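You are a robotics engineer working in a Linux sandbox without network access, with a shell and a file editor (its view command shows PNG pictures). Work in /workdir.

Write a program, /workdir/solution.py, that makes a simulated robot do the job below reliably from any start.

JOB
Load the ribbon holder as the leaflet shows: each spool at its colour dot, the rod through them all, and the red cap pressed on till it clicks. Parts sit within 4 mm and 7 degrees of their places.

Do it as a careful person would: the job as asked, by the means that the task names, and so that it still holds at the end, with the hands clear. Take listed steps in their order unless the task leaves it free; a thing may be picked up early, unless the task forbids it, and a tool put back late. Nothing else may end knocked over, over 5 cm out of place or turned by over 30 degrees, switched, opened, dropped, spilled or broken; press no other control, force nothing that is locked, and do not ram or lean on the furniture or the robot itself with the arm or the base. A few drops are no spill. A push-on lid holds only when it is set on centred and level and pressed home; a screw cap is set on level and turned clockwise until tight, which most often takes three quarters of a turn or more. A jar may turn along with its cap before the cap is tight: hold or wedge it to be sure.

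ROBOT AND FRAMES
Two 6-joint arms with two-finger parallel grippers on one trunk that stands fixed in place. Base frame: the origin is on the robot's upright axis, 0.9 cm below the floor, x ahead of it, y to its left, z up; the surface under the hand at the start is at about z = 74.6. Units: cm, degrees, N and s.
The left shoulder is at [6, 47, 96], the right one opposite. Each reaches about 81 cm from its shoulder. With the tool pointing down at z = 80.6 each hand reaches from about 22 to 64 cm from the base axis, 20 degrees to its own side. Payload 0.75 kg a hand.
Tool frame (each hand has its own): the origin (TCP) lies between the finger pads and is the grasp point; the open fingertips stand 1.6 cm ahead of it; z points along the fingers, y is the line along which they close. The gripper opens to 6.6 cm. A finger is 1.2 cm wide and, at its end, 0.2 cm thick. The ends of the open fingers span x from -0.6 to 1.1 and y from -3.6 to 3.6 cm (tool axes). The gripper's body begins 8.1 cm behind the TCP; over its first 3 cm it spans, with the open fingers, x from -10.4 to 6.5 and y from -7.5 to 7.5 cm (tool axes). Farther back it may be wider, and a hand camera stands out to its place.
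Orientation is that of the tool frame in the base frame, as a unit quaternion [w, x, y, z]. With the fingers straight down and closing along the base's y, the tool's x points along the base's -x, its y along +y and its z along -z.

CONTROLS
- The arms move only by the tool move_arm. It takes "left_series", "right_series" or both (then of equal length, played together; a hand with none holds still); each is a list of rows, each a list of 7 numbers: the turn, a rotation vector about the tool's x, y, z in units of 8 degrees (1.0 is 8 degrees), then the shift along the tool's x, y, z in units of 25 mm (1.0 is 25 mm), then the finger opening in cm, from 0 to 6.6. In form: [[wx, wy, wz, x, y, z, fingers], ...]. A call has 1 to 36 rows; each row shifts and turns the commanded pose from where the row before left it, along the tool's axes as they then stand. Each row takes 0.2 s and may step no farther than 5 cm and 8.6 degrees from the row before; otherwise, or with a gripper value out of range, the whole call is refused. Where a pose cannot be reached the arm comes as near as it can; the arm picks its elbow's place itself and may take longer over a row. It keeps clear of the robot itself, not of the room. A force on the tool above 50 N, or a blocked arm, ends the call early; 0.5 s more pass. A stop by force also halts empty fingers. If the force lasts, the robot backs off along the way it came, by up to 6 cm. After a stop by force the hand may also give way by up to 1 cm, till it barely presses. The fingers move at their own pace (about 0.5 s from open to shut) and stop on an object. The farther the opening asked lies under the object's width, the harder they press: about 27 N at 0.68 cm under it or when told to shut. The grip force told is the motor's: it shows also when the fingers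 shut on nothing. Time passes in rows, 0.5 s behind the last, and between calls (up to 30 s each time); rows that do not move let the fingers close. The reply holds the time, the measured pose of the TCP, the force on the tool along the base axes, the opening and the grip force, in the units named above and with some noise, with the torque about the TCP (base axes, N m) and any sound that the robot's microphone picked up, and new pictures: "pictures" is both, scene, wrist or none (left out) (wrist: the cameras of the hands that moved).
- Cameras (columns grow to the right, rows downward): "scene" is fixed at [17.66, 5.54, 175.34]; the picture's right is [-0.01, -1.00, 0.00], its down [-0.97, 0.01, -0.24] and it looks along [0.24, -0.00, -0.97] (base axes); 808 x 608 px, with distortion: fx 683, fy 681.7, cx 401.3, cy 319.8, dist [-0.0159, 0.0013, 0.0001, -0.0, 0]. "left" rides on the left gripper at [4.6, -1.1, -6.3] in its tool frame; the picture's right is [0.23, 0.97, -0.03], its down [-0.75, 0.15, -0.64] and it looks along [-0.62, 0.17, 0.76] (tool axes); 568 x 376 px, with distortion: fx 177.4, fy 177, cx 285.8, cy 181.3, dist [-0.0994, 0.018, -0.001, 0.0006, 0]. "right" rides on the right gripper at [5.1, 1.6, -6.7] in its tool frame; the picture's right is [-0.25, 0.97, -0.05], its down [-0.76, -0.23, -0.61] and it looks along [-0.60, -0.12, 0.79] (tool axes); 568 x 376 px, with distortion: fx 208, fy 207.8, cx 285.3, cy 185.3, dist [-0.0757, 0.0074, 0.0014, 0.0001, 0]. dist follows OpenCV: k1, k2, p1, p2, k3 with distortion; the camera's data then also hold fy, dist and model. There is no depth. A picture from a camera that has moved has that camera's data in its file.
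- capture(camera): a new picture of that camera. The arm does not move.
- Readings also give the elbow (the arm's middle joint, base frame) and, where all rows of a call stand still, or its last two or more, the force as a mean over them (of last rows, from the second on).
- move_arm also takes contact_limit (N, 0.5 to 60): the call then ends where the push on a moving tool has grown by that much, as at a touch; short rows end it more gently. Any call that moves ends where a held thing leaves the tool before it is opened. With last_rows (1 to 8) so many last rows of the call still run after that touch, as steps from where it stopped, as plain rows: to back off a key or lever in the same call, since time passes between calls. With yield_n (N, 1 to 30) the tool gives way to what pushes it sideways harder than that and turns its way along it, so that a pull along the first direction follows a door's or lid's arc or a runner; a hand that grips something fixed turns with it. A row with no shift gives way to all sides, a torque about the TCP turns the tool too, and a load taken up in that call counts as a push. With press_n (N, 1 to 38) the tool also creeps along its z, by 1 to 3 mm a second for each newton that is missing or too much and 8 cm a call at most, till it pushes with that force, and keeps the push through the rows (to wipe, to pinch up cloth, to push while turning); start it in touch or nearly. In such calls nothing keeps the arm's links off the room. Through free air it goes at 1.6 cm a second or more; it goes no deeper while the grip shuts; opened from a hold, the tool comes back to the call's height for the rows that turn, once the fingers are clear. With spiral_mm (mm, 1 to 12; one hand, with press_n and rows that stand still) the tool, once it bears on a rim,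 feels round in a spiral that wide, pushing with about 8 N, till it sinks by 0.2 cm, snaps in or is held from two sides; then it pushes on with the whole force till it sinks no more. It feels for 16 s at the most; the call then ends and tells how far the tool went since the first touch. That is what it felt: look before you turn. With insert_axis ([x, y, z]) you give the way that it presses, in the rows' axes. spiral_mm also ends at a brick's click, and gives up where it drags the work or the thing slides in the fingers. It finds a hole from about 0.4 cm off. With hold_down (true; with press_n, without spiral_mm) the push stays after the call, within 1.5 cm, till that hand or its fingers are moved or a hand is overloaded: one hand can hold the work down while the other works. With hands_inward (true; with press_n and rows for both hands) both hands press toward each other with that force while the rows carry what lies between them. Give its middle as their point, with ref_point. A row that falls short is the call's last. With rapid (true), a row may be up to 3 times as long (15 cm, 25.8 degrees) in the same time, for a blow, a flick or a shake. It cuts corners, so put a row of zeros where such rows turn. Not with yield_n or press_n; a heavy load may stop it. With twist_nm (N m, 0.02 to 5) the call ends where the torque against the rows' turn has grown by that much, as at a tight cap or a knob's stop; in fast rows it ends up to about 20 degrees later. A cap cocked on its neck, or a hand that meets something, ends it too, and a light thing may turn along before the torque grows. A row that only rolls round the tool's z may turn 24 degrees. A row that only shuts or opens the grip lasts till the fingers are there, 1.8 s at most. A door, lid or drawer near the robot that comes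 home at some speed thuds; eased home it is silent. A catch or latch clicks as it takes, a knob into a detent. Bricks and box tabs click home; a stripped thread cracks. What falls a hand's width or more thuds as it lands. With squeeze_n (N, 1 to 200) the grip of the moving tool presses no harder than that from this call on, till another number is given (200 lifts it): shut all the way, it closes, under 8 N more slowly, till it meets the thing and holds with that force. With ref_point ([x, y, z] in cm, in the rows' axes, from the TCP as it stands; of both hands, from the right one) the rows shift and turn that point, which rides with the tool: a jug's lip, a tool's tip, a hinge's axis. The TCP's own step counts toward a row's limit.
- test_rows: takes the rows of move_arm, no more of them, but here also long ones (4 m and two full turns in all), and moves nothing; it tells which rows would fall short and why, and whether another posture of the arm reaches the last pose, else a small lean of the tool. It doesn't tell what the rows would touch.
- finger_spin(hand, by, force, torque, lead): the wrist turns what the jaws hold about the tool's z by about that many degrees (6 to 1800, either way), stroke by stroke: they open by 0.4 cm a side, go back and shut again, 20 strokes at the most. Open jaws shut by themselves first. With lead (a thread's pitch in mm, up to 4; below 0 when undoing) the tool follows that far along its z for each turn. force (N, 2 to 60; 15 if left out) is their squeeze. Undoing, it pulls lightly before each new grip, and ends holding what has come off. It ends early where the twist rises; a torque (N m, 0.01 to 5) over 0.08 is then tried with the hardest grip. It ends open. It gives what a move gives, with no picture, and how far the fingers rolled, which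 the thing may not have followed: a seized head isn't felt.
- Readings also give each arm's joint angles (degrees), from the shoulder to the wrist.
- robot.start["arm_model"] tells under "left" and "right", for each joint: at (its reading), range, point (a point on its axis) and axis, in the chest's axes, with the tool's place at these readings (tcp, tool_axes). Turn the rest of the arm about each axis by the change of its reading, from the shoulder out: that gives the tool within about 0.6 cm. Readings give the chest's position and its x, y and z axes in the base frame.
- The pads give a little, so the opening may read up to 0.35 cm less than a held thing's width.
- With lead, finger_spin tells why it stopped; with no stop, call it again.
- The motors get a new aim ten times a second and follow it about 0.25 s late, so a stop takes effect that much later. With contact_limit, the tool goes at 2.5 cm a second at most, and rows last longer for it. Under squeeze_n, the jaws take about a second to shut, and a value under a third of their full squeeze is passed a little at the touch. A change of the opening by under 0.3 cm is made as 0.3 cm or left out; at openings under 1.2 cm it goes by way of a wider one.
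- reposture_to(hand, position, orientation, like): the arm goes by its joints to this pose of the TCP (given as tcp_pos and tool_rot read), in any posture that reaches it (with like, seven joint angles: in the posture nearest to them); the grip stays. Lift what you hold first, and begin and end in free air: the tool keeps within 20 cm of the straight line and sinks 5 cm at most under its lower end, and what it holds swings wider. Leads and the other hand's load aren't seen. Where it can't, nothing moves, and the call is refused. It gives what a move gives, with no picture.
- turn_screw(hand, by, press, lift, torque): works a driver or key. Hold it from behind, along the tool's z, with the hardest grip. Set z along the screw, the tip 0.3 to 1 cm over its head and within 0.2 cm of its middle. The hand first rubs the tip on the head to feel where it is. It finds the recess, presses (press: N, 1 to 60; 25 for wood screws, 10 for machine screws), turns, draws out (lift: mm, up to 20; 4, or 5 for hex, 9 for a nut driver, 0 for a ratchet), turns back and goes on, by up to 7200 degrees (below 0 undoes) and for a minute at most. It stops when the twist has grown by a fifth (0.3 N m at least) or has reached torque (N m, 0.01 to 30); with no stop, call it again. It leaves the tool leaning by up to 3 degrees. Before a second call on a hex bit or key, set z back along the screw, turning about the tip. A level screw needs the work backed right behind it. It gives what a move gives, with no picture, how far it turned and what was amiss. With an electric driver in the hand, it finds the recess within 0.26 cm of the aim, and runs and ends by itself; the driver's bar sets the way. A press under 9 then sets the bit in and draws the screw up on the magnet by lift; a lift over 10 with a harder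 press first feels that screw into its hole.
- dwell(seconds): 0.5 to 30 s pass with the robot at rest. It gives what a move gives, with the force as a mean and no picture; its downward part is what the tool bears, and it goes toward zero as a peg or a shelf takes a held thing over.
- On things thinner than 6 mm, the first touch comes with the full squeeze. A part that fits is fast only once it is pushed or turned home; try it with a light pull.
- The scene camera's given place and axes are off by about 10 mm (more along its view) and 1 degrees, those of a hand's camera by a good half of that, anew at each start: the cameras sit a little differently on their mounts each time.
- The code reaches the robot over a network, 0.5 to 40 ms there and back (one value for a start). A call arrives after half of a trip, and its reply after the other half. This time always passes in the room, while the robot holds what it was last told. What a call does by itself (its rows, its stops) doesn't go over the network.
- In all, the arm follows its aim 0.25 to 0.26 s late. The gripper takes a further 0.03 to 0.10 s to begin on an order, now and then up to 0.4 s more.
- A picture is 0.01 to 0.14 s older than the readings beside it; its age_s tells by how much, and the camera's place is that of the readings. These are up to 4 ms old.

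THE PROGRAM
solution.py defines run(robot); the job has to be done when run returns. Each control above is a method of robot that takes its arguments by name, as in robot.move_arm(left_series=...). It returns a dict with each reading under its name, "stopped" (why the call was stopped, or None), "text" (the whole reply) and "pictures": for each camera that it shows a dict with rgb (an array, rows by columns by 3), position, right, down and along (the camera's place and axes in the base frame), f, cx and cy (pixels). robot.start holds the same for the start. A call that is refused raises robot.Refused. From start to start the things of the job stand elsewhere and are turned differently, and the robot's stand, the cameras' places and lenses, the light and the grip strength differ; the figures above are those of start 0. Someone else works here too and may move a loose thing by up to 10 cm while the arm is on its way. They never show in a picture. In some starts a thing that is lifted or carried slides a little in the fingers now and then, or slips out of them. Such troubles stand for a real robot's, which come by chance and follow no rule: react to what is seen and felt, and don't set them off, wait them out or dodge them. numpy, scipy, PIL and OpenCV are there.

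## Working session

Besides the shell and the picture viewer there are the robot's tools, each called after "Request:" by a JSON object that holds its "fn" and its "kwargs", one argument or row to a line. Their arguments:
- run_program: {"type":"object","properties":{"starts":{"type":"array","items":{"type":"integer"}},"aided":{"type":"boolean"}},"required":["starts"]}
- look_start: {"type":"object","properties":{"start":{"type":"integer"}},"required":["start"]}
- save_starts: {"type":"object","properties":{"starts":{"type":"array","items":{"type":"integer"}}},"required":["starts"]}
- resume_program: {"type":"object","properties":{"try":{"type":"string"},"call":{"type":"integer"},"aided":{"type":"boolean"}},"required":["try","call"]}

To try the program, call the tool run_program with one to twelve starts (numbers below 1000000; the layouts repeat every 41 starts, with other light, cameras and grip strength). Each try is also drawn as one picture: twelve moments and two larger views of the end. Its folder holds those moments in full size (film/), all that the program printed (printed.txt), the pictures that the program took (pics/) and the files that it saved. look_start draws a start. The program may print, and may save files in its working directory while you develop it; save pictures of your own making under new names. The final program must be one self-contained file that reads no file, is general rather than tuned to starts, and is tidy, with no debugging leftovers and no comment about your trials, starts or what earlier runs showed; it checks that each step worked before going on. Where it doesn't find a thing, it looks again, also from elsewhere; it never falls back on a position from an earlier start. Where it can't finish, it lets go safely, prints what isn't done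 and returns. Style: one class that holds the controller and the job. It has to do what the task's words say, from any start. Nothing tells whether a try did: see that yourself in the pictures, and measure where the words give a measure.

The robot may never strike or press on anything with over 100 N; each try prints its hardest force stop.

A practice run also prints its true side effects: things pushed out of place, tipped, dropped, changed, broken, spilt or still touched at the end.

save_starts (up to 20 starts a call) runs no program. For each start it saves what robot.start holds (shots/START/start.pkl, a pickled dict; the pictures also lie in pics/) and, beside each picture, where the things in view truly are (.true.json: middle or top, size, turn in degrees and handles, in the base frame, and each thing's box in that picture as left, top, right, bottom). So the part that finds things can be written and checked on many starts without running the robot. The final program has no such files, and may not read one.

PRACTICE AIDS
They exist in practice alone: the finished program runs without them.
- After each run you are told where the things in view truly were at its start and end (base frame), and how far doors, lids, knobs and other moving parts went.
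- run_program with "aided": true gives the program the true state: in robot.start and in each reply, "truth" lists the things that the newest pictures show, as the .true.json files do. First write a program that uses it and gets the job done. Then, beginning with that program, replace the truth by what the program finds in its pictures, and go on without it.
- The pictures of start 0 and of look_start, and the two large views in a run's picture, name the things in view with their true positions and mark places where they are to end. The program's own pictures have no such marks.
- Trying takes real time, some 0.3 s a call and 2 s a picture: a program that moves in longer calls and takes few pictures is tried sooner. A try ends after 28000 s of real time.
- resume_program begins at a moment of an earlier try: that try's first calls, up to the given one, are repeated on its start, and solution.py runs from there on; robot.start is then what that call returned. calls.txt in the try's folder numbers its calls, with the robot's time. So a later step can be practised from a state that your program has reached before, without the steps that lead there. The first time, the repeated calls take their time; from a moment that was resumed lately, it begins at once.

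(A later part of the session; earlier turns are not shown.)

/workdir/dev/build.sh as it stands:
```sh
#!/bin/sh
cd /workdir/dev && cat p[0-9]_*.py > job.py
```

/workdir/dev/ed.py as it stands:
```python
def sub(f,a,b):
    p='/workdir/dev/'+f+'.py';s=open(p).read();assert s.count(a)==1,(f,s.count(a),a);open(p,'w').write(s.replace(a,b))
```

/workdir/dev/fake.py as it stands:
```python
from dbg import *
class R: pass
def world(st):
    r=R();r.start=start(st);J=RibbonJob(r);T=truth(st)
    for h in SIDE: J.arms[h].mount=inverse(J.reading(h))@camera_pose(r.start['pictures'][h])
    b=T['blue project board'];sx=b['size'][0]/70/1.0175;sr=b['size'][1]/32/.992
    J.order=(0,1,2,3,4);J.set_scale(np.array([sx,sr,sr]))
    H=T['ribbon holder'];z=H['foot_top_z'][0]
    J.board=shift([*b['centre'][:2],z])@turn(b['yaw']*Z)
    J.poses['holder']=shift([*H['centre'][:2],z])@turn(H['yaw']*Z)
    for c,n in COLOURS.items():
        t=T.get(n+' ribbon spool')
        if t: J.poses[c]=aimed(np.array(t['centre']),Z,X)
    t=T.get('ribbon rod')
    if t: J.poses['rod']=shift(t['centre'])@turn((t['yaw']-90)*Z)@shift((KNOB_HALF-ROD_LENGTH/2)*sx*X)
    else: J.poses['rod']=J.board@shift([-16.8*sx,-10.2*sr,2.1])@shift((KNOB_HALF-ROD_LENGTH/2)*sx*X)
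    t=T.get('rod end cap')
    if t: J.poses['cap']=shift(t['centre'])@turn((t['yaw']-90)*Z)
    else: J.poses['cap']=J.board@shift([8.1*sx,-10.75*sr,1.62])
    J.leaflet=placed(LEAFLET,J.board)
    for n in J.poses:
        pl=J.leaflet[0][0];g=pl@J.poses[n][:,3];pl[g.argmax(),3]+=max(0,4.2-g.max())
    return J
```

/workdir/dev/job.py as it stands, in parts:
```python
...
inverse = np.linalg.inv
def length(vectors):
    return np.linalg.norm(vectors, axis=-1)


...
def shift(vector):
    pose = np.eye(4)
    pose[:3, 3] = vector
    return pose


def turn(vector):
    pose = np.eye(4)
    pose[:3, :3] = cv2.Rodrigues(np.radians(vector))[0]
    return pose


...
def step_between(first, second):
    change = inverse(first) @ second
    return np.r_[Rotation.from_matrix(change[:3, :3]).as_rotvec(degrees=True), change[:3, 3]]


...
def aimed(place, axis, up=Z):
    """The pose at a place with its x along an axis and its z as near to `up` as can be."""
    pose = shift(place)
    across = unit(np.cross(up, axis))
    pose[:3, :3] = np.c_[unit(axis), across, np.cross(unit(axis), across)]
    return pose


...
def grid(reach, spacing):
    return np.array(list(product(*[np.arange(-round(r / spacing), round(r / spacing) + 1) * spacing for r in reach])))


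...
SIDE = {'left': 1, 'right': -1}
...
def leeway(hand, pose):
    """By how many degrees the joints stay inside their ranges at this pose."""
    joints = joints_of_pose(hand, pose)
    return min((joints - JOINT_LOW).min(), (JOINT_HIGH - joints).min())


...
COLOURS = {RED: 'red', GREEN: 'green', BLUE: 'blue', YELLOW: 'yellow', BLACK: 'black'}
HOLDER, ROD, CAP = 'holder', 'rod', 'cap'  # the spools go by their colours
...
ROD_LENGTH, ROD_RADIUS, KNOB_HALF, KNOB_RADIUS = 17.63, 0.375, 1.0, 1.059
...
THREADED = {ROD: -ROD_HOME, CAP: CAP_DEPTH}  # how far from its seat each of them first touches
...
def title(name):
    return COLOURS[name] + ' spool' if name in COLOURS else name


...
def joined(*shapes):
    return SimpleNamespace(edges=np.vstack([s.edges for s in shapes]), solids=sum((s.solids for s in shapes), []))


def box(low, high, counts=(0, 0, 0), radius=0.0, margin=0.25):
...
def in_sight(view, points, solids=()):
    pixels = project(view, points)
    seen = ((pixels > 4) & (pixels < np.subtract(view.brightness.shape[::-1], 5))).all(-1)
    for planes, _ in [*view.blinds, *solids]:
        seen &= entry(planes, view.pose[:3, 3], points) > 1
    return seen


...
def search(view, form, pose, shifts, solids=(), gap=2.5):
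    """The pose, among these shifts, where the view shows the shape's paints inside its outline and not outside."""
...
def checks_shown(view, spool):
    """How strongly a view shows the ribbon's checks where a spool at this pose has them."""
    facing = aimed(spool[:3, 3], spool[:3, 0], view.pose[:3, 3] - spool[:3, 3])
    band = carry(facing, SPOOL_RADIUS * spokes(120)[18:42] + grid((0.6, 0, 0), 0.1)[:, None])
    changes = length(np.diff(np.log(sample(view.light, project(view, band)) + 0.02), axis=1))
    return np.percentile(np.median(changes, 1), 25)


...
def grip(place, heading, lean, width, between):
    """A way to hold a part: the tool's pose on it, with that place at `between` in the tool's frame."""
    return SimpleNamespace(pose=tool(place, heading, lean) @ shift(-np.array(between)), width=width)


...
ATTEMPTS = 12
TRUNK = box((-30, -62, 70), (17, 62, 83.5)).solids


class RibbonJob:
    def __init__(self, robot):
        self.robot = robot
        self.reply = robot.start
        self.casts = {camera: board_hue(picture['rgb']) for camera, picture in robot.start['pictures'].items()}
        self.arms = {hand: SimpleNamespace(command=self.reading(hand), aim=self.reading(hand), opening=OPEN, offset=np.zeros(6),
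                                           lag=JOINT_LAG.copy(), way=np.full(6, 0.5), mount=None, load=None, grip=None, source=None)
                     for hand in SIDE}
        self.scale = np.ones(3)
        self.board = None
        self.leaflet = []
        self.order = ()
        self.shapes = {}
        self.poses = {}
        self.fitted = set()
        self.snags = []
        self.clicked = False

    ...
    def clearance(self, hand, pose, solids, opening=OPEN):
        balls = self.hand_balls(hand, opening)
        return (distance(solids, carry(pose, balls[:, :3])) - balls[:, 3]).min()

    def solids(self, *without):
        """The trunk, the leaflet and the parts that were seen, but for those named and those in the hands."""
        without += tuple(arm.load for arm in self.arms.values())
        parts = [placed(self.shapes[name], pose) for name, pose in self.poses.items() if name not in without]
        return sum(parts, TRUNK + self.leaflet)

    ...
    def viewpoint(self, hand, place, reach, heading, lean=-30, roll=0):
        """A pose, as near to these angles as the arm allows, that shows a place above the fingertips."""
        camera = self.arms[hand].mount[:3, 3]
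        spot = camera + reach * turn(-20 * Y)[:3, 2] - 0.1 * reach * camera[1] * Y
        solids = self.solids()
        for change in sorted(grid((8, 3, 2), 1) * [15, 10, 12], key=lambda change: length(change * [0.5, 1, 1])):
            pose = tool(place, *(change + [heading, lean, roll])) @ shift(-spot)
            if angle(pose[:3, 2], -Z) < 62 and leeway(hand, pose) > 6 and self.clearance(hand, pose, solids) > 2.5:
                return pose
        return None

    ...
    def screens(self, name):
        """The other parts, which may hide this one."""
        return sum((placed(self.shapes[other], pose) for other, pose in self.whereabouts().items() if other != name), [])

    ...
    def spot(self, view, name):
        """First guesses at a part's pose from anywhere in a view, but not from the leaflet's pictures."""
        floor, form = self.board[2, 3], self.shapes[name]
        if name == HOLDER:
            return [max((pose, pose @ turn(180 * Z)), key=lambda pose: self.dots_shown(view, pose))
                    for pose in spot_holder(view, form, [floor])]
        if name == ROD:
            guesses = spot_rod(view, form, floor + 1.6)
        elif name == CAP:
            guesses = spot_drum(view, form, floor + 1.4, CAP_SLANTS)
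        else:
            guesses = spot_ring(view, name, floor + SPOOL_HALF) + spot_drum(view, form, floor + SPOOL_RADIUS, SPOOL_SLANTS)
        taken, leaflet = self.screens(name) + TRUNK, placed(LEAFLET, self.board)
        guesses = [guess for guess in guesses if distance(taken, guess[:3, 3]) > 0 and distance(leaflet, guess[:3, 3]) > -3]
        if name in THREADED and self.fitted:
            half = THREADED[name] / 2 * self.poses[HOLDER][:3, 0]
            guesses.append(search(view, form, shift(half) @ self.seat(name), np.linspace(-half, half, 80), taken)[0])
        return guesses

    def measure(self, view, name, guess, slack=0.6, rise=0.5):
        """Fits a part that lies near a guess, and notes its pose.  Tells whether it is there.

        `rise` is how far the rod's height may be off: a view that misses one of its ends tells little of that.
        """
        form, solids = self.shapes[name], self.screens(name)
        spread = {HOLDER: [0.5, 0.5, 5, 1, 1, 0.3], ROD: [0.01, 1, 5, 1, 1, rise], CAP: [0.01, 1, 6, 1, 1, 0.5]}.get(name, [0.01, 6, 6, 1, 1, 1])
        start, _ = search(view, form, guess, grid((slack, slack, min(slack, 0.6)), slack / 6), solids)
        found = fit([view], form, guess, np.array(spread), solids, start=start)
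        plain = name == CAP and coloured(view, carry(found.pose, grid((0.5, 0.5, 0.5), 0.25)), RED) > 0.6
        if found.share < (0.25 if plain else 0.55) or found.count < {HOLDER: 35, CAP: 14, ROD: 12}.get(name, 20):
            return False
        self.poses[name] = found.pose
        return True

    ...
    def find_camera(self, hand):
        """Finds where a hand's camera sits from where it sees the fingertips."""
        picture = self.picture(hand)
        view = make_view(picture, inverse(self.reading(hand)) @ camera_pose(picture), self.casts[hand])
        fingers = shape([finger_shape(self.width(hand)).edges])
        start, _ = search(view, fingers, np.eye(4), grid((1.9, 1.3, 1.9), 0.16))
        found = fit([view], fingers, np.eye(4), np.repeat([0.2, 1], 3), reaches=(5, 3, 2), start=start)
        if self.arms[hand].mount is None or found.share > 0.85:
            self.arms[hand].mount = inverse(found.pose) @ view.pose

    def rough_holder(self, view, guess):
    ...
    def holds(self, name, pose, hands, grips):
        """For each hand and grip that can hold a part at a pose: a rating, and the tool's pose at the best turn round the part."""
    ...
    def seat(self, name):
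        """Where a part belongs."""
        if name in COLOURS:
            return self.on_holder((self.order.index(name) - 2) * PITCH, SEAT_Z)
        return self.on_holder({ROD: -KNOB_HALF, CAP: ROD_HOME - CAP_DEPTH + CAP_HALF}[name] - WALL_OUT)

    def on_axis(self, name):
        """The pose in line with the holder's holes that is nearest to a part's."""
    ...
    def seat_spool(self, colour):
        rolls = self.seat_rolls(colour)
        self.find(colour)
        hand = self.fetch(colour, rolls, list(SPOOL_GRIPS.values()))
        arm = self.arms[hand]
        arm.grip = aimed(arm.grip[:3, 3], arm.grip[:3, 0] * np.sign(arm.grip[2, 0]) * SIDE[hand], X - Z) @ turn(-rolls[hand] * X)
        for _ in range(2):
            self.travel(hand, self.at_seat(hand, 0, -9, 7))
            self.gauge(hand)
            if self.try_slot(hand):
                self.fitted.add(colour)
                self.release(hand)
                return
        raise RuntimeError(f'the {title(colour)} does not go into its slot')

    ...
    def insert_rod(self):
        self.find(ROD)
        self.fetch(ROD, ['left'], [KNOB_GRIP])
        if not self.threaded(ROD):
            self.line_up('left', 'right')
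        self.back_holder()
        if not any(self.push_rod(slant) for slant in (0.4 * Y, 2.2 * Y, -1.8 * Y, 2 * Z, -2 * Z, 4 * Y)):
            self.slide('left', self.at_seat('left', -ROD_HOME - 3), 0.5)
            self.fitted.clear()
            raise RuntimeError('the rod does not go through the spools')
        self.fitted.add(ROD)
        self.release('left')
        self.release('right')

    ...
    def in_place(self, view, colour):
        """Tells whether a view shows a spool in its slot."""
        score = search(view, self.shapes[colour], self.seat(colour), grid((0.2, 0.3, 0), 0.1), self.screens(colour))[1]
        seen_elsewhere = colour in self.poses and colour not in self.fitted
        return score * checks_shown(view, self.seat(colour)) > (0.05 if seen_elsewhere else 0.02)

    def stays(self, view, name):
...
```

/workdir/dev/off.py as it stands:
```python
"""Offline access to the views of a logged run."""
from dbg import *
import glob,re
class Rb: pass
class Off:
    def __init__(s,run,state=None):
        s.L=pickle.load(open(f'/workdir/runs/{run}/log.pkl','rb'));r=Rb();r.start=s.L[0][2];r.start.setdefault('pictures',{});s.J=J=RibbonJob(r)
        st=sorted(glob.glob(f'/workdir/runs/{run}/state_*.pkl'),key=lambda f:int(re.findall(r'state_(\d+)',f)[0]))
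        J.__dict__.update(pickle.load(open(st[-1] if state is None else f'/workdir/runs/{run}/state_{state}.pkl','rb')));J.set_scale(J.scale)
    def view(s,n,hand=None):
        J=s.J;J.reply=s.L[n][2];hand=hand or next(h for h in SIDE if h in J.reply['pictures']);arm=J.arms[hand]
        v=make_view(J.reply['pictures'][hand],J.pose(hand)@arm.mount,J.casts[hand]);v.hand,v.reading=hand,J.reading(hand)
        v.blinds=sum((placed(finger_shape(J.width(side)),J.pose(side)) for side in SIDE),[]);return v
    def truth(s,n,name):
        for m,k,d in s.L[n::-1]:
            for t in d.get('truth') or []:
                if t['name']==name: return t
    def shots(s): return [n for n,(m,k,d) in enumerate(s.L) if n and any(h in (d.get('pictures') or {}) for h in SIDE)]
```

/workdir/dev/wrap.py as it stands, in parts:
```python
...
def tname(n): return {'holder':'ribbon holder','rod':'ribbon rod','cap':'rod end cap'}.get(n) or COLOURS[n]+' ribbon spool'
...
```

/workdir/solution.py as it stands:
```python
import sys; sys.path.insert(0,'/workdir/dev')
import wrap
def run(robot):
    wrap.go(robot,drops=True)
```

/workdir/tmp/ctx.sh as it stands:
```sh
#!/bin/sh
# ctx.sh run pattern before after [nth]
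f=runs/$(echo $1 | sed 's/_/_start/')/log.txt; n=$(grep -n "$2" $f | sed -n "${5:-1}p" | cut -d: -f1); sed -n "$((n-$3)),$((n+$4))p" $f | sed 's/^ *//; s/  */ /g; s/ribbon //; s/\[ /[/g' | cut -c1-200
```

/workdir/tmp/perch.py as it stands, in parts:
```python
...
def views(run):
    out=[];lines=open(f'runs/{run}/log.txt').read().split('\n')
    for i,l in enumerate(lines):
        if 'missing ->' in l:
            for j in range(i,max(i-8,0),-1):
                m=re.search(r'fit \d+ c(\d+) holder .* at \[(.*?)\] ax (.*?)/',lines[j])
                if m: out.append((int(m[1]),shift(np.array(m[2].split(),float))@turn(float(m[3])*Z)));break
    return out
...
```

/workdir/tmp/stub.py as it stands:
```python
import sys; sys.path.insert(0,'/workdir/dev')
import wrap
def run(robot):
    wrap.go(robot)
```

```bash
cd /workdir && cat > tmp/e.py <<'E'
import sys; sys.path.insert(0,'dev')
from ed import sub
sub('p5_ctrl',"TRUNK = box((-30, -62, 70), (17, 62, 83.5)).solids\n","""TRUNK = box((-30, -62, 70), (17, 62, 83.5)).solids
WALLS = joined(*(box((-30, 62 * side, 0), (120, 99 * side, 200)) for side in (1, -1))).solids  # they may stand right beside the trunk
""")
sub('p5_ctrl','''"""The trunk, the leaflet and the parts that were seen, but''','''"""The trunk, the walls, the leaflet and the parts that were seen, but''')
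sub('p5_ctrl',"return sum(parts, TRUNK + self.leaflet)","return sum(parts, TRUNK + WALLS + self.leaflet)")
sub('p5_ctrl',"mount=None, load=None","mount=None, gaze=None, load=None")
sub('p6_look',"self.screens(name) + TRUNK,","self.screens(name) + TRUNK + WALLS,")
sub('p6_look',"{HOLDER: 35,","{HOLDER: 24,")
sub('p6_look','''        camera = self.arms[hand].mount[:3, 3]
        spot = camera + reach * turn(-20 * Y)[:3, 2] - 0.1 * reach * camera[1] * Y
        solids = self.solids()
''','''        spot, solids = self.arms[hand].mount[:3, 3] + reach * self.arms[hand].gaze, self.solids()
''')
sub('p6_look','that shows a place above the fingertips.',"that has a place in the gaze of a hand's camera.")
sub('p7_calib','''        """Finds where a hand's camera sits from where it sees the fingertips."""
        picture = self.picture(hand)
''','''        """Finds where a hand's camera sits from where it sees the fingertips, and a gaze between them and the picture's top."""
        arm, picture = self.arms[hand], self.picture(hand)
''')
sub('p7_calib','''        if self.arms[hand].mount is None or found.share > 0.85:
            self.arms[hand].mount = inverse(found.pose) @ view.pose
''','''        if arm.mount is None or found.share > 0.85:
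            arm.mount = view.pose = inverse(found.pose) @ view.pose
            rays = np.array([turn(pitch * Y)[:3, 2] for pitch in range(6, -60, -1)]) - 0.1 * arm.mount[1, 3] * Y
            arm.gaze = rays[in_sight(view, arm.mount[:3, 3] + 20 * rays[:30]).argmax() + 26]
''')
sub('p6_look','''        if name in THREADED and self.fitted:
''','''        if name in COLOURS:
            perches = [self.seat(name) @ shift((0, across, 1.2)) for across in (-1.5, 1.5, 0)]
            return [perch for perch in perches if checks_shown(view, perch) > 0.15] + guesses
        if self.fitted:
''')
E
python3 tmp/e.py && sh dev/build.sh; cat > tmp/perch4.py <<'E'
import sys; sys.path.insert(0,'dev'); sys.path.insert(0,'tmp')
from perch import *
mx=[];cnt=0
for run in sys.argv[1:]:
    run=run.split('/')[1]
    try: o=Off(run)
    except Exception as e: continue
    J=o.J
    for n,H in views(run)[:9]:
        v=o.view(n);J.poses={HOLDER:H}
        for a in J.arms.values(): a.load=None
        th=o.truth(n,'ribbon holder');hc=np.array(th['centre'])-[0,0,2.983*J.scale[1]]
        tr={c:(np.array(o.truth(n,tname(c))['centre'])-hc+H[:3,3]-J.seat(c)[:3,3])@H[:3,:3] for c in COLOURS}
        for c in COLOURS:
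            if length(tr[c])<.8: J.poses[c]=J.seat(c)
        for c in COLOURS:
            seat=J.seat(c);sol=J.screens(c)
            if length(tr[c])<.8: mx.append((search(v,J.shapes[c],seat,grid((0.2,.3,0),0.1),sol)[1],checks_shown(v,seat)))
            else:
                for a in (-1.5,1.5,0):
                    p=seat@shift((0,a,1.2));k=checks_shown(v,p)
                    if length(tr[c])<3: print(n,a,round(k,2),end='; ')
                    if k>.15:
                        cnt+=1
                        if J.measure(v,c,p): print(run,n,c,'FOUND',a,np.round(tr[c],1),np.round(step_between(seat,J.poses.pop(c))[1:],1))
print(len(mx),cnt,np.percentile(mx,[0,.3,1,10,50],axis=0).round(2).T)
E
OMP_NUM_THREADS=1 python3 tmp/perch4.py runs/012* runs/014* > tmp/o1.txt & OMP_NUM_THREADS=1 python3 tmp/perch4.py runs/015* runs/016* > tmp/o2.txt; wait; cat tmp/o1.txt tmp/o2.txt | sed 's/  */ /g; s/\[ /[/g'; sh tmp/ctx.sh 016_34 "out of reach" 16 2
```

```text
355 58 [[0.2 0.21 0.22 0.33 0.48]
 [0. 0.1 0.11 0.24 0.35]]
92 -1.5 0.35; 016_start54 92 2 FOUND -1.5 [-0.1 -1.5 1.2] [9.7 0.4 -0.2 -1.5 1.4]
92 1.5 0.16; 92 0 0.34; 103 -1.5 0.36; 103 1.5 0.2; 103 0 0.39; 132 -1.5 0.38; 132 1.5 0.21; 132 0 0.4; 150 -1.5 0.35; 150 1.5 0.21; 150 0 0.39; 181 -1.5 0.39; 181 1.5 0.23; 181 0 0.42; 213 -1.5 0.32; 213 1.5 0.21; 213 0 0.39; 242 -1.5 0.36; 242 1.5 0.21; 242 0 0.4; 245 88 [[0.18 0.18 0.24 0.34 0.46]
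 [0.11 0.11 0.12 0.19 0.31]]
find -> .
missing -> ['rod', 'cap']
[264] insert_rod()
[264] find(rod)
[264] look_at(left,[40.35 12.84 80.48],20)
[264] travel(left,[41.58 17.35 91.87]) ..266 miss [0.22 -0.24 0.53] [0.49 0.84 -0.27] F [-6.7, 3.8, 0.8]
fit 131 c267 rod 0 0.00 at [40.85 20.79 87.71] ax -93.6/-0.3 d [0. 0. 0. 0. -0. 0.] err [-20.85 9.84 8.77] true yaw -50.0 tilt 90
fit 132 c267 rod 9 0.90 at [46.2 5.76 82.44] ax -87.9/0.0 d [0. -0.01 0.25 0.09 0.59 0.04] err [-14.71 -5.2 3.54] true yaw -50.0 tilt 90
[269] look_at(left,[45.64 5. 80.48],22)
[269] travel(left,[47.12 9.85 93.84]) ..270 miss [-0.1 0.01 -0.13] [-0.1 -0.11 -0.33] F [-8.5, 6.0, -0.3]
fit 133 c271 rod 29 0.25 at [40. 20.42 87.88] ax -93.8/-0.2 d [-0. -0.06 -0.24 0.42 -0.82 0.17] err [-21.73 9.47 8.95] true yaw -50.0 tilt 90
fit 134 c271 rod 117 0.79 at [65.56 8.82 79.89] ax -135.8/-0.4 d [-0. 0.42 0.62 0.12 0.07 -0.19] err [-1.35 0.26 0.93] true yaw -50.0 tilt 90
find -> .
[271] fetch(rod,['left'],.)
[271] lay_ready(rod,['left'],.)
[271] relocate(rod,.,.,None)
RAISED the rod is out of reach in relocate
Trouble: the rod is out of reach.
[271] work()
```

```bash
cd /workdir && cat > tmp/e.py <<'E'
import sys; sys.path.insert(0,'dev')
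from ed import sub
sub('p9_job','''        """Tells whether a view shows a spool in its slot."""
        score = search(view, self.shapes[colour], self.seat(colour), grid((0.2, 0.3, 0), 0.1), self.screens(colour))[1]
        seen_elsewhere = colour in self.poses and colour not in self.fitted
        return score * checks_shown(view, self.seat(colour)) > (0.05 if seen_elsewhere else 0.02)
''','''        """Tells whether a view shows a spool in its slot.  One that was last seen elsewhere has to show there clearly."""
        there, nearby = (search(view, self.shapes[colour], self.seat(colour), grid(reach, 0.1), self.screens(colour))[1]
                         for reach in ((0.2, 0.3, 0), (1.8, 0.8, 0)))
        shown = there * checks_shown(view, self.seat(colour))
        if colour in self.poses and colour not in self.fitted:
            return shown > 0.05 and there > 0.9 * nearby
        return shown > 0.02
''')
sub('p9_job','''        raise RuntimeError(f'the {title(colour)} does not go into its slot')''','''        self.fitted.clear()
        raise RuntimeError(f'the {title(colour)} does not go into its slot')''')
E
python3 tmp/e.py && sh dev/build.sh; cat > tmp/q.py <<'E'
import sys,time; sys.path.insert(0,'dev')
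from off import *
o=Off('016_start34');J=o.J
print(J.poses[ROD][:3,3],J.board[:3,3])
P=J.poses[ROD]
for x in (4.6,8,11,14):
  for hd in (0,180):
    for ln in (-48,-30,0,25,40):
        g=grip(x*X,hd,ln,2*ROD_RADIUS,(0.4,0,1));h=J.holds(ROD,P,SIDE,[g])
        hold=aimed(P[:3,3],P[:3,0])@g.pose
        if h or x==4.6: print(x,hd,ln,{k:round(v[0],2) for k,v in h.items()},[round(leeway(s,hold)) for s in SIDE],round(J.clearance('left',hold,J.solids(ROD),2.3),1))
E
OMP_NUM_THREADS=1 python3 tmp/q.py; sed -n 1,40p tmp/mc2.py
```

```text
[66.25  8.52 79.4 ] [47.97 -7.53 78.48]
4.6 0 -48 {} [-9, -10] -0.4
4.6 0 -30 {} [-6, -9] 1.6
4.6 0 0 {} [-3, -10] 5.0
4.6 0 25 {} [-4, -10] 1.9
4.6 0 40 {} [-6, -10] -0.1
4.6 180 -48 {} [-8, -9] -1.7
4.6 180 -30 {} [-5, -5] -1.0
4.6 180 0 {} [-3, -3] 4.7
4.6 180 25 {} [-5, -5] 4.6
4.6 180 40 {} [-7, -7] 3.2
11 180 40 {('right', 0): np.float64(-0.18)} [-7, 7] -0.5
14 180 25 {('right', 0): np.float64(-0.01)} [-5, 6] 0.7
import sys,time,copy;sys.path.insert(0,'dev')
from fake import *
rng=np.random.default_rng(1);cnt={}
for st in range(int(sys.argv[1]),40,2):
    J=world(st);J.find=lambda n:None;out=[]
    def pick(hand,name,way,hold): a=J.arms[hand];a.load,a.grip=name,inverse(way.pose);out.append(f'{hand[0]}:{str(name)[0]}({leeway(hand,hold):.0f})')
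    def put(hand,hold): a=J.arms[hand];J.poses[a.load]=hold@a.grip;a.load=None
    J.pick,J.put_down=pick,put;P0=dict(J.poses)
    def sethold():
        for k in range(5):
            if not J.set_holder(): return
        raise RuntimeError('loop')
    sethold();P1=dict(J.poses);print(st,out,round(J.work_rating(P1[HOLDER]),1),flush=True)
    for name in P0:
        for rep in range(6 if name==HOLDER else 3):
            J.poses=dict(P0 if name==HOLDER else P1);a=rng.uniform(0,360);out.clear()
            for arm in J.arms.values(): arm.load=None
            P=shift(turn(a*Z)[:3,0]*rng.uniform(5,10))@J.poses[name];pts=carry(P,J.shapes[name].edges[::3,:3])
            if name in(ROD,CAP): P[2,3]=J.board[2,3]+1.1
            if abs(carry(inverse(J.board),P[:3,3])[1])>(14 if name==HOLDER else 17) or any(distance(placed(J.shapes[o],J.poses[o]),pts).min()<0.5 for o in J.poses if o!=name): continue
            J.poses[name]=P;k='spool' if name in COLOURS else name;cnt[k]=cnt.get(k,0)+1
            J.leaflet=placed(LEAFLET,J.board)
            for n in J.poses: pl=J.leaflet[0][0];g=pl@J.poses[n][:,3];pl[g.argmax(),3]+=max(0,4.2-g.max())
            try:
                if name==HOLDER: sethold()
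                elif name==ROD: J.fetch(ROD,['left'],[KNOB_GRIP])
                elif name==CAP: J.fetch(CAP,['right'],[CAP_GRIP])
                else: J.fetch(name,J.seat_rolls(name),list(SPOOL_GRIPS.values()))
            except RuntimeError as e: print('  FAIL',st,name,round(a),J.middle(name,P).round(),e,out,flush=True)
print(cnt)
```

```bash
cd /workdir && cat > tmp/e.py <<'E'
import sys; sys.path.insert(0,'dev')
from ed import sub
sub('p5_ctrl',"    ROD: [grip(4.6 * X, heading, lean, 2 * ROD_RADIUS, (0.4, 0, 1)) for heading in (0, 180) for lean in (-30, 0, 25)],",
"    ROD: [grip(x * X, heading, lean, 2 * ROD_RADIUS, (0.4, 0, 1)) for x, heading, lean in product((4.6, 12), (0, 180), (-30, 0, 25))],")
E
python3 tmp/e.py; cat > dev/final.sh <<'E'
#!/bin/sh
cd /workdir && sh dev/build.sh && grep -v "print('PRESS'" dev/job.py > solution.py && python3 -c "import solution" && rm -rf __pycache__
E
sh dev/final.sh; wc solution.py; df -h /workdir | tail -1; du -sh runs
```

```text
 1446  9499 77189 solution.py
/dev/vda        252G  7.8G   74G  10% /
5.9G	runs
```

Request:
{"fn": "run_program", "kwargs": {
  "starts": [45,55,46,100,101,102,103]
}}

```text
start 45: the program ran to its end; ended at 843 s after 381 calls; force stops 0; side effects: none; picture: runs/017_start45/film.png
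truly, at the start (base frame, cm): ribbon holder middle [38.0, -10.1, 75.0], turned -53.0 degrees; red ribbon spool middle [20.9, -24.2, 73.0], turned 165.0 degrees; blue ribbon spool middle [41.5, 7.2, 73.0], turned 169.0 degrees; green ribbon spool middle [45.3, 25.0, 73.0], turned 113.0 degrees; black ribbon spool middle [45.1, -24.2, 73.0], turned -27.0 degrees; yellow ribbon spool middle [31.1, -26.6, 73.0], turned 55.0 degrees; ribbon rod middle [24.8, 14.1, 74.1], turned -178.0 degrees; rod end cap middle [25.1, -11.3, 73.6], turned 2.0 degrees; blue project board middle [35.7, -2.6, 72.7], turned -88.0 degrees; leaflet middle [63.0, -3.2, 84.6], turned -86.0 degrees
truly, at the end (base frame, cm): ribbon holder middle [35.9, -6.4, 75.0], turned -91.0 degrees; red ribbon spool middle [36.0, -1.4, 76.0], turned -1.0 degrees; blue ribbon spool middle [36.0, -3.9, 76.0], turned -1.0 degrees; green ribbon spool middle [35.9, -6.4, 76.0], turned -1.0 degrees; black ribbon spool middle [35.9, -8.8, 76.0], turned 179.0 degrees; yellow ribbon spool middle [35.8, -11.3, 76.0], turned -1.0 degrees; ribbon rod middle [35.9, -6.2, 76.0], turned -1.0 degrees; rod end cap middle [35.7, -14.7, 76.0], turned -2.0 degrees
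Trouble: the black spool is not where it was.
The holder is loaded.

start 55: the program ran to its end; ended at 915 s after 410 calls; force stops 0; side effects: none; picture: runs/017_start55/film.png
truly, at the start (base frame, cm): ribbon holder middle [48.9, -10.4, 80.5], turned -97.0 degrees; red ribbon spool middle [61.6, 11.6, 78.5], turned -2.0 degrees; black ribbon spool middle [56.4, 21.3, 78.5], turned 0.0 degrees; blue ribbon spool middle [59.8, -40.0, 78.5], turned -1.0 degrees; green ribbon spool middle [50.5, -28.8, 78.5], turned -90.0 degrees; yellow ribbon spool middle [62.9, -31.7, 78.5], turned 125.0 degrees; ribbon rod middle [38.4, 10.1, 79.6], turned -177.0 degrees; rod end cap middle [39.2, -15.5, 79.1], turned 3.0 degrees; blue project board middle [49.8, -6.6, 78.2], turned -87.0 degrees
truly, at the end (base frame, cm): ribbon holder middle [46.0, -2.6, 80.5], turned -89.0 degrees; red ribbon spool middle [46.0, 2.4, 81.5], turned 1.0 degrees; black ribbon spool middle [46.0, -0.1, 81.5], turned -179.0 degrees; blue ribbon spool middle [46.0, -2.6, 81.5], turned -179.0 degrees; green ribbon spool middle [46.0, -5.1, 81.5], turned -179.0 degrees; yellow ribbon spool middle [46.0, -7.6, 81.5], turned 1.0 degrees; ribbon rod middle [46.0, -2.2, 81.5], turned 1.0 degrees; rod end cap middle [46.1, -10.7, 81.5], turned 1.0 degrees
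Trouble: the views of the holder disagree.
The holder is loaded.

start 46: the program ran to its end; ended at 864 s after 382 calls; force stops 0; side effects: none; picture: runs/017_start46/film.png
truly, at the start (base frame, cm): ribbon holder middle [50.3, -13.3, 73.3], turned 161.0 degrees; red ribbon spool middle [56.5, 10.3, 71.5], turned -116.0 degrees; green ribbon spool middle [41.0, -43.2, 71.2], turned 157.0 degrees; yellow ribbon spool middle [51.1, -26.0, 71.5], turned -125.0 degrees; blue ribbon spool middle [56.7, 29.5, 71.2], turned 136.0 degrees; black ribbon spool middle [29.9, -32.5, 71.2], turned 64.0 degrees; ribbon rod middle [38.1, 9.8, 72.5], turned -1.0 degrees; rod end cap middle [37.5, -14.8, 72.0], turned 179.0 degrees; blue project board middle [47.7, -6.9, 71.2], turned -91.0 degrees; leaflet middle [76.1, -10.1, 83.1], turned -87.0 degrees
truly, at the end (base frame, cm): ribbon holder middle [44.4, -1.0, 73.3], turned -89.0 degrees; red ribbon spool middle [44.3, 3.8, 74.3], turned 1.0 degrees; green ribbon spool middle [44.3, 1.3, 74.3], turned -179.0 degrees; yellow ribbon spool middle [44.4, -1.0, 74.3], turned -179.0 degrees; blue ribbon spool middle [44.4, -3.4, 74.2], turned -179.0 degrees; black ribbon spool middle [44.5, -5.8, 74.2], turned -179.0 degrees; ribbon rod middle [44.4, -0.9, 74.3], turned 1.0 degrees; rod end cap middle [44.6, -9.1, 74.3], turned -179.0 degrees
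Trouble: the views of the holder disagree.
The holder is loaded.

start 100: the program ran to its end; ended at 728 s after 354 calls; force stops 0; side effects: none; picture: runs/017_start100/film.png
truly, at the start (base frame, cm): ribbon holder middle [46.3, -8.6, 82.8], turned -165.0 degrees; red ribbon spool middle [55.1, 20.7, 81.0], turned 92.0 degrees; black ribbon spool middle [64.4, -15.5, 81.0], turned -36.0 degrees; yellow ribbon spool middle [61.7, 7.4, 81.0], turned 4.0 degrees; blue ribbon spool middle [43.9, -22.4, 81.0], turned 14.0 degrees; green ribbon spool middle [62.7, -40.7, 81.0], turned 135.0 degrees; ribbon rod middle [40.1, 7.9, 81.9], turned 6.0 degrees; rod end cap middle [42.4, -17.6, 81.5], turned 6.0 degrees; blue project board middle [51.7, -8.2, 80.6], turned -84.0 degrees
truly, at the end (base frame, cm): ribbon holder middle [48.7, -1.4, 82.8], turned -90.0 degrees; red ribbon spool middle [48.6, 3.5, 83.7], turned -180.0 degrees; black ribbon spool middle [48.6, 1.0, 83.7], turned -180.0 degrees; yellow ribbon spool middle [48.7, -1.5, 83.7], turned -180.0 degrees; blue ribbon spool middle [48.7, -4.0, 83.7], turned 0.0 degrees; green ribbon spool middle [48.7, -6.5, 83.7], turned 0.0 degrees; ribbon rod middle [48.7, -1.3, 83.7], turned 0.0 degrees; rod end cap middle [48.7, -9.8, 83.7], turned 0.0 degrees
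The holder is loaded.

start 101: the program ran to its end; ended at 1005 s after 443 calls; force stops 0; side effects: none; picture: runs/017_start101/film.png
truly, at the start (base frame, cm): ribbon holder middle [44.7, -15.4, 78.3], turned 64.0 degrees; red ribbon spool middle [57.6, 17.0, 76.5], turned 133.0 degrees; green ribbon spool middle [57.2, -4.3, 76.5], turned -90.0 degrees; yellow ribbon spool middle [50.3, -31.4, 76.5], turned 44.0 degrees; black ribbon spool middle [28.1, -28.9, 76.4], turned 178.0 degrees; blue ribbon spool middle [46.2, -38.4, 76.5], turned 25.0 degrees; ribbon rod middle [38.0, 6.2, 77.5], turned 174.0 degrees; rod end cap middle [35.1, -18.4, 77.0], turned 174.0 degrees; blue project board middle [46.0, -11.4, 76.2], turned -96.0 degrees
truly, at the end (base frame, cm): ribbon holder middle [45.5, -2.8, 78.3], turned -90.0 degrees; red ribbon spool middle [45.5, 2.0, 79.3], turned 180.0 degrees; green ribbon spool middle [45.5, -0.5, 79.3], turned 180.0 degrees; yellow ribbon spool middle [45.5, -2.8, 79.3], turned 180.0 degrees; black ribbon spool middle [45.5, -5.2, 79.3], turned 0.0 degrees; blue ribbon spool middle [45.5, -7.7, 79.3], turned 180.0 degrees; ribbon rod middle [45.5, -2.5, 79.3], turned 0.0 degrees; rod end cap middle [45.5, -10.8, 79.3], turned 0.0 degrees; blue project board middle [46.2, -11.4, 76.2], turned -96.0 degrees
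Trouble: the views of the holder disagree.
Trouble: something is in the way of the right hand.
The holder is loaded.

start 102: the program ran to its end; ended at 804 s after 359 calls; force stops 0; side effects: none; picture: runs/017_start102/film.png
truly, at the start (base frame, cm): ribbon holder middle [48.7, -4.6, 81.7], turned 1.0 degrees; red ribbon spool middle [33.0, -14.7, 79.7], turned -45.0 degrees; green ribbon spool middle [52.0, -27.0, 79.7], turned -149.0 degrees; blue ribbon spool middle [34.6, -26.2, 79.7], turned -82.0 degrees; yellow ribbon spool middle [57.0, 16.0, 79.7], turned -113.0 degrees; black ribbon spool middle [55.2, 30.3, 79.7], turned -12.0 degrees; ribbon rod middle [36.4, 21.3, 80.8], turned 174.0 degrees; rod end cap middle [33.3, -4.1, 80.4], turned -6.0 degrees; blue project board middle [45.1, 3.1, 79.5], turned -96.0 degrees; leaflet middle [71.1, 0.5, 91.4], turned -96.0 degrees
truly, at the end (base frame, cm): ribbon holder middle [48.0, -3.1, 81.7], turned -91.0 degrees; red ribbon spool middle [48.2, 1.9, 82.7], turned -1.0 degrees; green ribbon spool middle [48.1, -0.6, 82.7], turned 179.0 degrees; blue ribbon spool middle [48.0, -3.1, 82.7], turned 179.0 degrees; yellow ribbon spool middle [48.0, -5.6, 82.7], turned -1.0 degrees; black ribbon spool middle [47.9, -8.1, 82.7], turned 179.0 degrees; ribbon rod middle [48.0, -2.7, 82.8], turned -1.0 degrees; rod end cap middle [47.8, -11.3, 82.7], turned 179.0 degrees
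Trouble: the black spool is not where it was.
The holder is loaded.

start 103: the program ran to its end; ended at 788 s after 365 calls; force stops 0; side effects: none; picture: runs/017_start103/film.png
truly, at the start (base frame, cm): ribbon holder middle [41.1, 3.3, 77.8], turned -143.0 degrees; red ribbon spool middle [47.4, -21.0, 76.0], turned 124.0 degrees; black ribbon spool middle [49.1, 12.4, 76.0], turned -102.0 degrees; green ribbon spool middle [47.7, 31.9, 76.0], turned 147.0 degrees; blue ribbon spool middle [42.9, -34.5, 76.0], turned 12.0 degrees; yellow ribbon spool middle [36.7, -16.3, 76.0], turned -29.0 degrees; ribbon rod middle [29.1, 15.6, 77.0], turned -3.0 degrees; rod end cap middle [27.4, -10.4, 76.5], turned -3.0 degrees; blue project board middle [38.3, -2.4, 75.7], turned -93.0 degrees; leaflet middle [67.6, -8.0, 87.6], turned -95.0 degrees
truly, at the end (base frame, cm): ribbon holder middle [42.0, 2.5, 77.8], turned -90.0 degrees; red ribbon spool middle [42.1, 7.6, 78.8], turned 0.0 degrees; black ribbon spool middle [42.0, 5.0, 78.8], turned 0.0 degrees; green ribbon spool middle [42.0, 2.5, 78.8], turned 180.0 degrees; blue ribbon spool middle [42.0, 0.0, 78.8], turned 0.0 degrees; yellow ribbon spool middle [42.0, -2.6, 78.8], turned 0.0 degrees; ribbon rod middle [42.0, 2.8, 78.8], turned 0.0 degrees; rod end cap middle [42.0, -5.9, 78.8], turned 0.0 degrees
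The holder is loaded.
```

```bash
cd /workdir && cp solution.py tmp/solution_017.py && cp tmp/stub.py solution.py && rm -rf runs/00[3-9]_*
```

```text
(no output)
```

Request:
{"fn": "run_program", "kwargs": {
  "starts": [55,46,101,104,105,106,107],
  "aided": true
}}

```text
start 55: the program ran to its end; ended at 920 s after 405 calls; force stops 0; side effects: none; picture: runs/018_start55/film.png
truly, at the start (base frame, cm): ribbon holder middle [48.9, -10.4, 80.5], turned -97.0 degrees; red ribbon spool middle [61.6, 11.6, 78.5], turned -2.0 degrees; black ribbon spool middle [56.4, 21.3, 78.5], turned 0.0 degrees; blue ribbon spool middle [59.8, -40.0, 78.5], turned -1.0 degrees; green ribbon spool middle [50.5, -28.8, 78.5], turned -90.0 degrees; yellow ribbon spool middle [62.9, -31.7, 78.5], turned 125.0 degrees; ribbon rod middle [38.4, 10.1, 79.6], turned -177.0 degrees; rod end cap middle [39.2, -15.5, 79.1], turned 3.0 degrees; blue project board middle [49.8, -6.6, 78.2], turned -87.0 degrees
truly, at the end (base frame, cm): ribbon holder middle [45.9, -1.4, 80.5], turned -89.0 degrees; red ribbon spool middle [45.9, 3.6, 81.5], turned -179.0 degrees; black ribbon spool middle [45.9, 1.1, 81.5], turned -179.0 degrees; blue ribbon spool middle [45.9, -1.4, 81.5], turned -179.0 degrees; green ribbon spool middle [46.0, -3.9, 81.5], turned -179.0 degrees; yellow ribbon spool middle [46.0, -6.4, 81.5], turned 1.0 degrees; ribbon rod middle [45.9, -1.1, 81.5], turned 1.0 degrees; rod end cap middle [46.0, -9.6, 81.5], turned 1.0 degrees
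Trouble: the black spool is not where it was.
Trouble: the black spool is not where it was.
The holder is loaded.
calls 405 real 788 cpu 38 sim 919.7

start 46: the program ran to its end; ended at 786 s after 360 calls; force stops 0; side effects: none; picture: runs/018_start46/film.png
truly, at the start (base frame, cm): ribbon holder middle [50.3, -13.3, 73.3], turned 161.0 degrees; red ribbon spool middle [56.5, 10.3, 71.5], turned -116.0 degrees; green ribbon spool middle [41.0, -43.2, 71.2], turned 157.0 degrees; yellow ribbon spool middle [51.1, -26.0, 71.5], turned -125.0 degrees; blue ribbon spool middle [56.7, 29.5, 71.2], turned 136.0 degrees; black ribbon spool middle [29.9, -32.5, 71.2], turned 64.0 degrees; ribbon rod middle [38.1, 9.8, 72.5], turned -1.0 degrees; rod end cap middle [37.5, -14.8, 72.0], turned 179.0 degrees; blue project board middle [47.7, -6.9, 71.2], turned -91.0 degrees; leaflet middle [76.1, -10.1, 83.1], turned -87.0 degrees
truly, at the end (base frame, cm): ribbon holder middle [44.0, 0.0, 73.3], turned -90.0 degrees; red ribbon spool middle [44.0, 4.8, 74.3], turned 0.0 degrees; green ribbon spool middle [44.0, 2.4, 74.3], turned 180.0 degrees; yellow ribbon spool middle [44.0, 0.0, 74.3], turned 180.0 degrees; blue ribbon spool middle [44.0, -2.4, 74.2], turned 180.0 degrees; black ribbon spool middle [44.0, -4.8, 74.2], turned 180.0 degrees; ribbon rod middle [44.0, 0.4, 74.3], turned 0.0 degrees; rod end cap middle [44.0, -7.8, 74.3], turned 179.0 degrees
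The holder is loaded.
calls 360 real 697 cpu 31 sim 785.6

start 101: the program ran to its end; ended at 821 s after 375 calls; force stops 0; side effects: none; picture: runs/018_start101/film.png
truly, at the start (base frame, cm): ribbon holder middle [44.7, -15.4, 78.3], turned 64.0 degrees; red ribbon spool middle [57.6, 17.0, 76.5], turned 133.0 degrees; green ribbon spool middle [57.2, -4.3, 76.5], turned -90.0 degrees; yellow ribbon spool middle [50.3, -31.4, 76.5], turned 44.0 degrees; black ribbon spool middle [28.1, -28.9, 76.4], turned 178.0 degrees; blue ribbon spool middle [46.2, -38.4, 76.5], turned 25.0 degrees; ribbon rod middle [38.0, 6.2, 77.5], turned 174.0 degrees; rod end cap middle [35.1, -18.4, 77.0], turned 174.0 degrees; blue project board middle [46.0, -11.4, 76.2], turned -96.0 degrees
truly, at the end (base frame, cm): ribbon holder middle [46.2, -2.3, 78.3], turned -92.0 degrees; red ribbon spool middle [46.4, 2.5, 79.3], turned 178.0 degrees; green ribbon spool middle [46.3, 0.0, 79.3], turned 178.0 degrees; yellow ribbon spool middle [46.2, -2.4, 79.3], turned -2.0 degrees; black ribbon spool middle [46.1, -4.8, 79.3], turned -2.0 degrees; blue ribbon spool middle [46.0, -7.2, 79.3], turned 178.0 degrees; ribbon rod middle [46.2, -2.0, 79.3], turned -2.0 degrees; rod end cap middle [45.9, -10.2, 79.3], turned -2.0 degrees; blue project board middle [46.0, -11.3, 76.2], turned -96.0 degrees
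The holder is loaded.
calls 375 real 742 cpu 30 sim 820.8

start 104: the program ran to its end; ended at 788 s after 375 calls; force stops 0; side effects: none; picture: runs/018_start104/film.png
truly, at the start (base frame, cm): ribbon holder middle [46.4, -6.0, 75.4], turned -87.0 degrees; red ribbon spool middle [40.8, -32.5, 73.4], turned -168.0 degrees; blue ribbon spool middle [51.6, 27.1, 73.4], turned 57.0 degrees; green ribbon spool middle [59.7, -24.8, 73.4], turned -58.0 degrees; black ribbon spool middle [35.8, -16.0, 73.4], turned -171.0 degrees; yellow ribbon spool middle [54.8, 12.9, 73.4], turned 137.0 degrees; ribbon rod middle [36.9, 16.8, 74.5], turned -1.0 degrees; rod end cap middle [36.0, -8.4, 74.0], turned -1.0 degrees; blue project board middle [47.0, -0.3, 73.1], turned -91.0 degrees
truly, at the end (base frame, cm): ribbon holder middle [44.5, -0.3, 75.4], turned -90.0 degrees; red ribbon spool middle [44.4, 4.6, 76.4], turned -180.0 degrees; blue ribbon spool middle [44.5, 2.2, 76.4], turned -180.0 degrees; green ribbon spool middle [44.5, -0.4, 76.4], turned -180.0 degrees; black ribbon spool middle [44.5, -2.8, 76.4], turned 0.0 degrees; yellow ribbon spool middle [44.5, -5.3, 76.4], turned 0.0 degrees; ribbon rod middle [44.5, 0.0, 76.4], turned 0.0 degrees; rod end cap middle [44.5, -8.4, 76.4], turned -180.0 degrees
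The holder is loaded.
calls 375 real 718 cpu 30 sim 787.9

start 105: the program ran to its end; ended at 898 s after 408 calls; force stops 0; side effects: none; picture: runs/018_start105/film.png
truly, at the start (base frame, cm): ribbon holder middle [50.5, 0.1, 76.8], turned -102.0 degrees; red ribbon spool middle [54.9, -18.2, 74.8], turned 32.0 degrees; yellow ribbon spool middle [39.4, -22.6, 74.8], turned -14.0 degrees; black ribbon spool middle [53.2, -36.1, 74.8], turned -166.0 degrees; blue ribbon spool middle [52.8, 15.4, 74.8], turned -127.0 degrees; green ribbon spool middle [51.6, 22.0, 74.8], turned 161.0 degrees; ribbon rod middle [37.2, 11.3, 75.9], turned -178.0 degrees; rod end cap middle [37.6, -13.2, 75.4], turned 2.0 degrees; blue project board middle [47.8, -4.8, 74.6], turned -88.0 degrees
truly, at the end (base frame, cm): ribbon holder middle [45.1, -0.7, 76.8], turned -91.0 degrees; red ribbon spool middle [45.2, 4.1, 77.7], turned -1.0 degrees; yellow ribbon spool middle [45.1, 1.7, 77.7], turned 179.0 degrees; black ribbon spool middle [45.1, -0.7, 77.7], turned 179.0 degrees; blue ribbon spool middle [45.0, -3.1, 77.7], turned -1.0 degrees; green ribbon spool middle [44.9, -5.5, 77.7], turned -1.0 degrees; ribbon rod middle [45.1, -0.4, 77.7], turned -1.0 degrees; rod end cap middle [44.9, -8.6, 77.7], turned -1.0 degrees
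Trouble: the fingers did not get the rod.
Trouble: the fingers did not get the rod.
The holder is loaded.
calls 408 real 779 cpu 36 sim 898.4

start 106: the program ran to its end; ended at 1606 s after 597 calls; force stops 0; side effects: rib cap was dropped, not set down; picture: runs/018_start106/film.png
truly, at the start (base frame, cm): ribbon holder middle [34.6, 5.4, 72.6], turned -115.0 degrees; red ribbon spool middle [42.9, 18.5, 70.6], turned -53.0 degrees; blue ribbon spool middle [28.4, -15.6, 70.6], turned 56.0 degrees; green ribbon spool middle [29.4, -23.1, 70.6], turned 169.0 degrees; black ribbon spool middle [38.0, 32.8, 70.6], turned -158.0 degrees; yellow ribbon spool middle [35.9, -18.3, 70.6], turned -93.0 degrees; ribbon rod middle [24.3, 21.4, 71.7], turned -1.0 degrees; rod end cap middle [23.6, -3.0, 71.2], turned -1.0 degrees; blue project board middle [34.2, 4.9, 70.4], turned -91.0 degrees; leaflet middle [61.9, 5.0, 82.3], turned -89.0 degrees
truly, at the end (base frame, cm): ribbon holder middle [36.5, 2.9, 72.6], turned -92.0 degrees; red ribbon spool middle [36.6, 7.6, 73.5], turned 178.0 degrees; blue ribbon spool middle [36.5, 5.3, 73.5], turned 178.0 degrees; green ribbon spool middle [36.5, 2.9, 73.5], turned -2.0 degrees; black ribbon spool middle [36.4, 0.5, 73.5], turned -2.0 degrees; yellow ribbon spool middle [36.3, -1.9, 73.5], turned -2.0 degrees; ribbon rod middle [36.5, 3.0, 73.5], turned -2.0 degrees; rod end cap middle [20.2, -11.1, 70.7], turned 0.0 degrees
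Trouble: the blue spool is not where it was.
Trouble: something is in the way of the right hand.
Trouble: something is in the way of the right hand.
Trouble: something is in the way of the right hand.
Trouble: something is in the way of the right hand.
Trouble: something is in the way of the right hand.
Trouble: something is in the way of the right hand.
Trouble: something is in the way of the right hand.
Trouble: something is in the way of the right hand.
Trouble: something is in the way of the right hand.
Trouble: something is in the way of the right hand.
Trouble: something is in the way of the right hand.
Not fitted: cap.
calls 597 real 1158 cpu 65 sim 1606.1

start 107: the program ran to its end; ended at 753 s after 351 calls; force stops 0; side effects: none; picture: runs/018_start107/film.png
truly, at the start (base frame, cm): ribbon holder middle [50.0, -7.5, 77.4], turned 12.0 degrees; red ribbon spool middle [49.8, -35.1, 75.4], turned -165.0 degrees; black ribbon spool middle [58.9, -27.7, 75.4], turned 173.0 degrees; green ribbon spool middle [35.4, -26.8, 75.4], turned -25.0 degrees; yellow ribbon spool middle [51.6, 25.4, 75.4], turned -26.0 degrees; blue ribbon spool middle [49.5, 13.6, 75.4], turned -172.0 degrees; ribbon rod middle [35.4, 9.1, 76.5], turned 6.0 degrees; rod end cap middle [37.5, -16.2, 76.0], turned 6.0 degrees; blue project board middle [47.4, -6.8, 75.1], turned -84.0 degrees
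truly, at the end (base frame, cm): ribbon holder middle [43.6, -3.0, 77.4], turned -90.0 degrees; red ribbon spool middle [43.6, 1.9, 78.4], turned -180.0 degrees; black ribbon spool middle [43.6, -0.5, 78.4], turned -180.0 degrees; green ribbon spool middle [43.6, -3.1, 78.4], turned 0.0 degrees; yellow ribbon spool middle [43.6, -5.5, 78.4], turned 0.0 degrees; blue ribbon spool middle [43.6, -8.0, 78.4], turned -180.0 degrees; ribbon rod middle [43.6, -2.7, 78.4], turned 0.0 degrees; rod end cap middle [43.6, -11.2, 78.4], turned 0.0 degrees
Trouble: the green spool is not where it was.
The holder is loaded.
calls 351 real 677 cpu 30 sim 753.1
```

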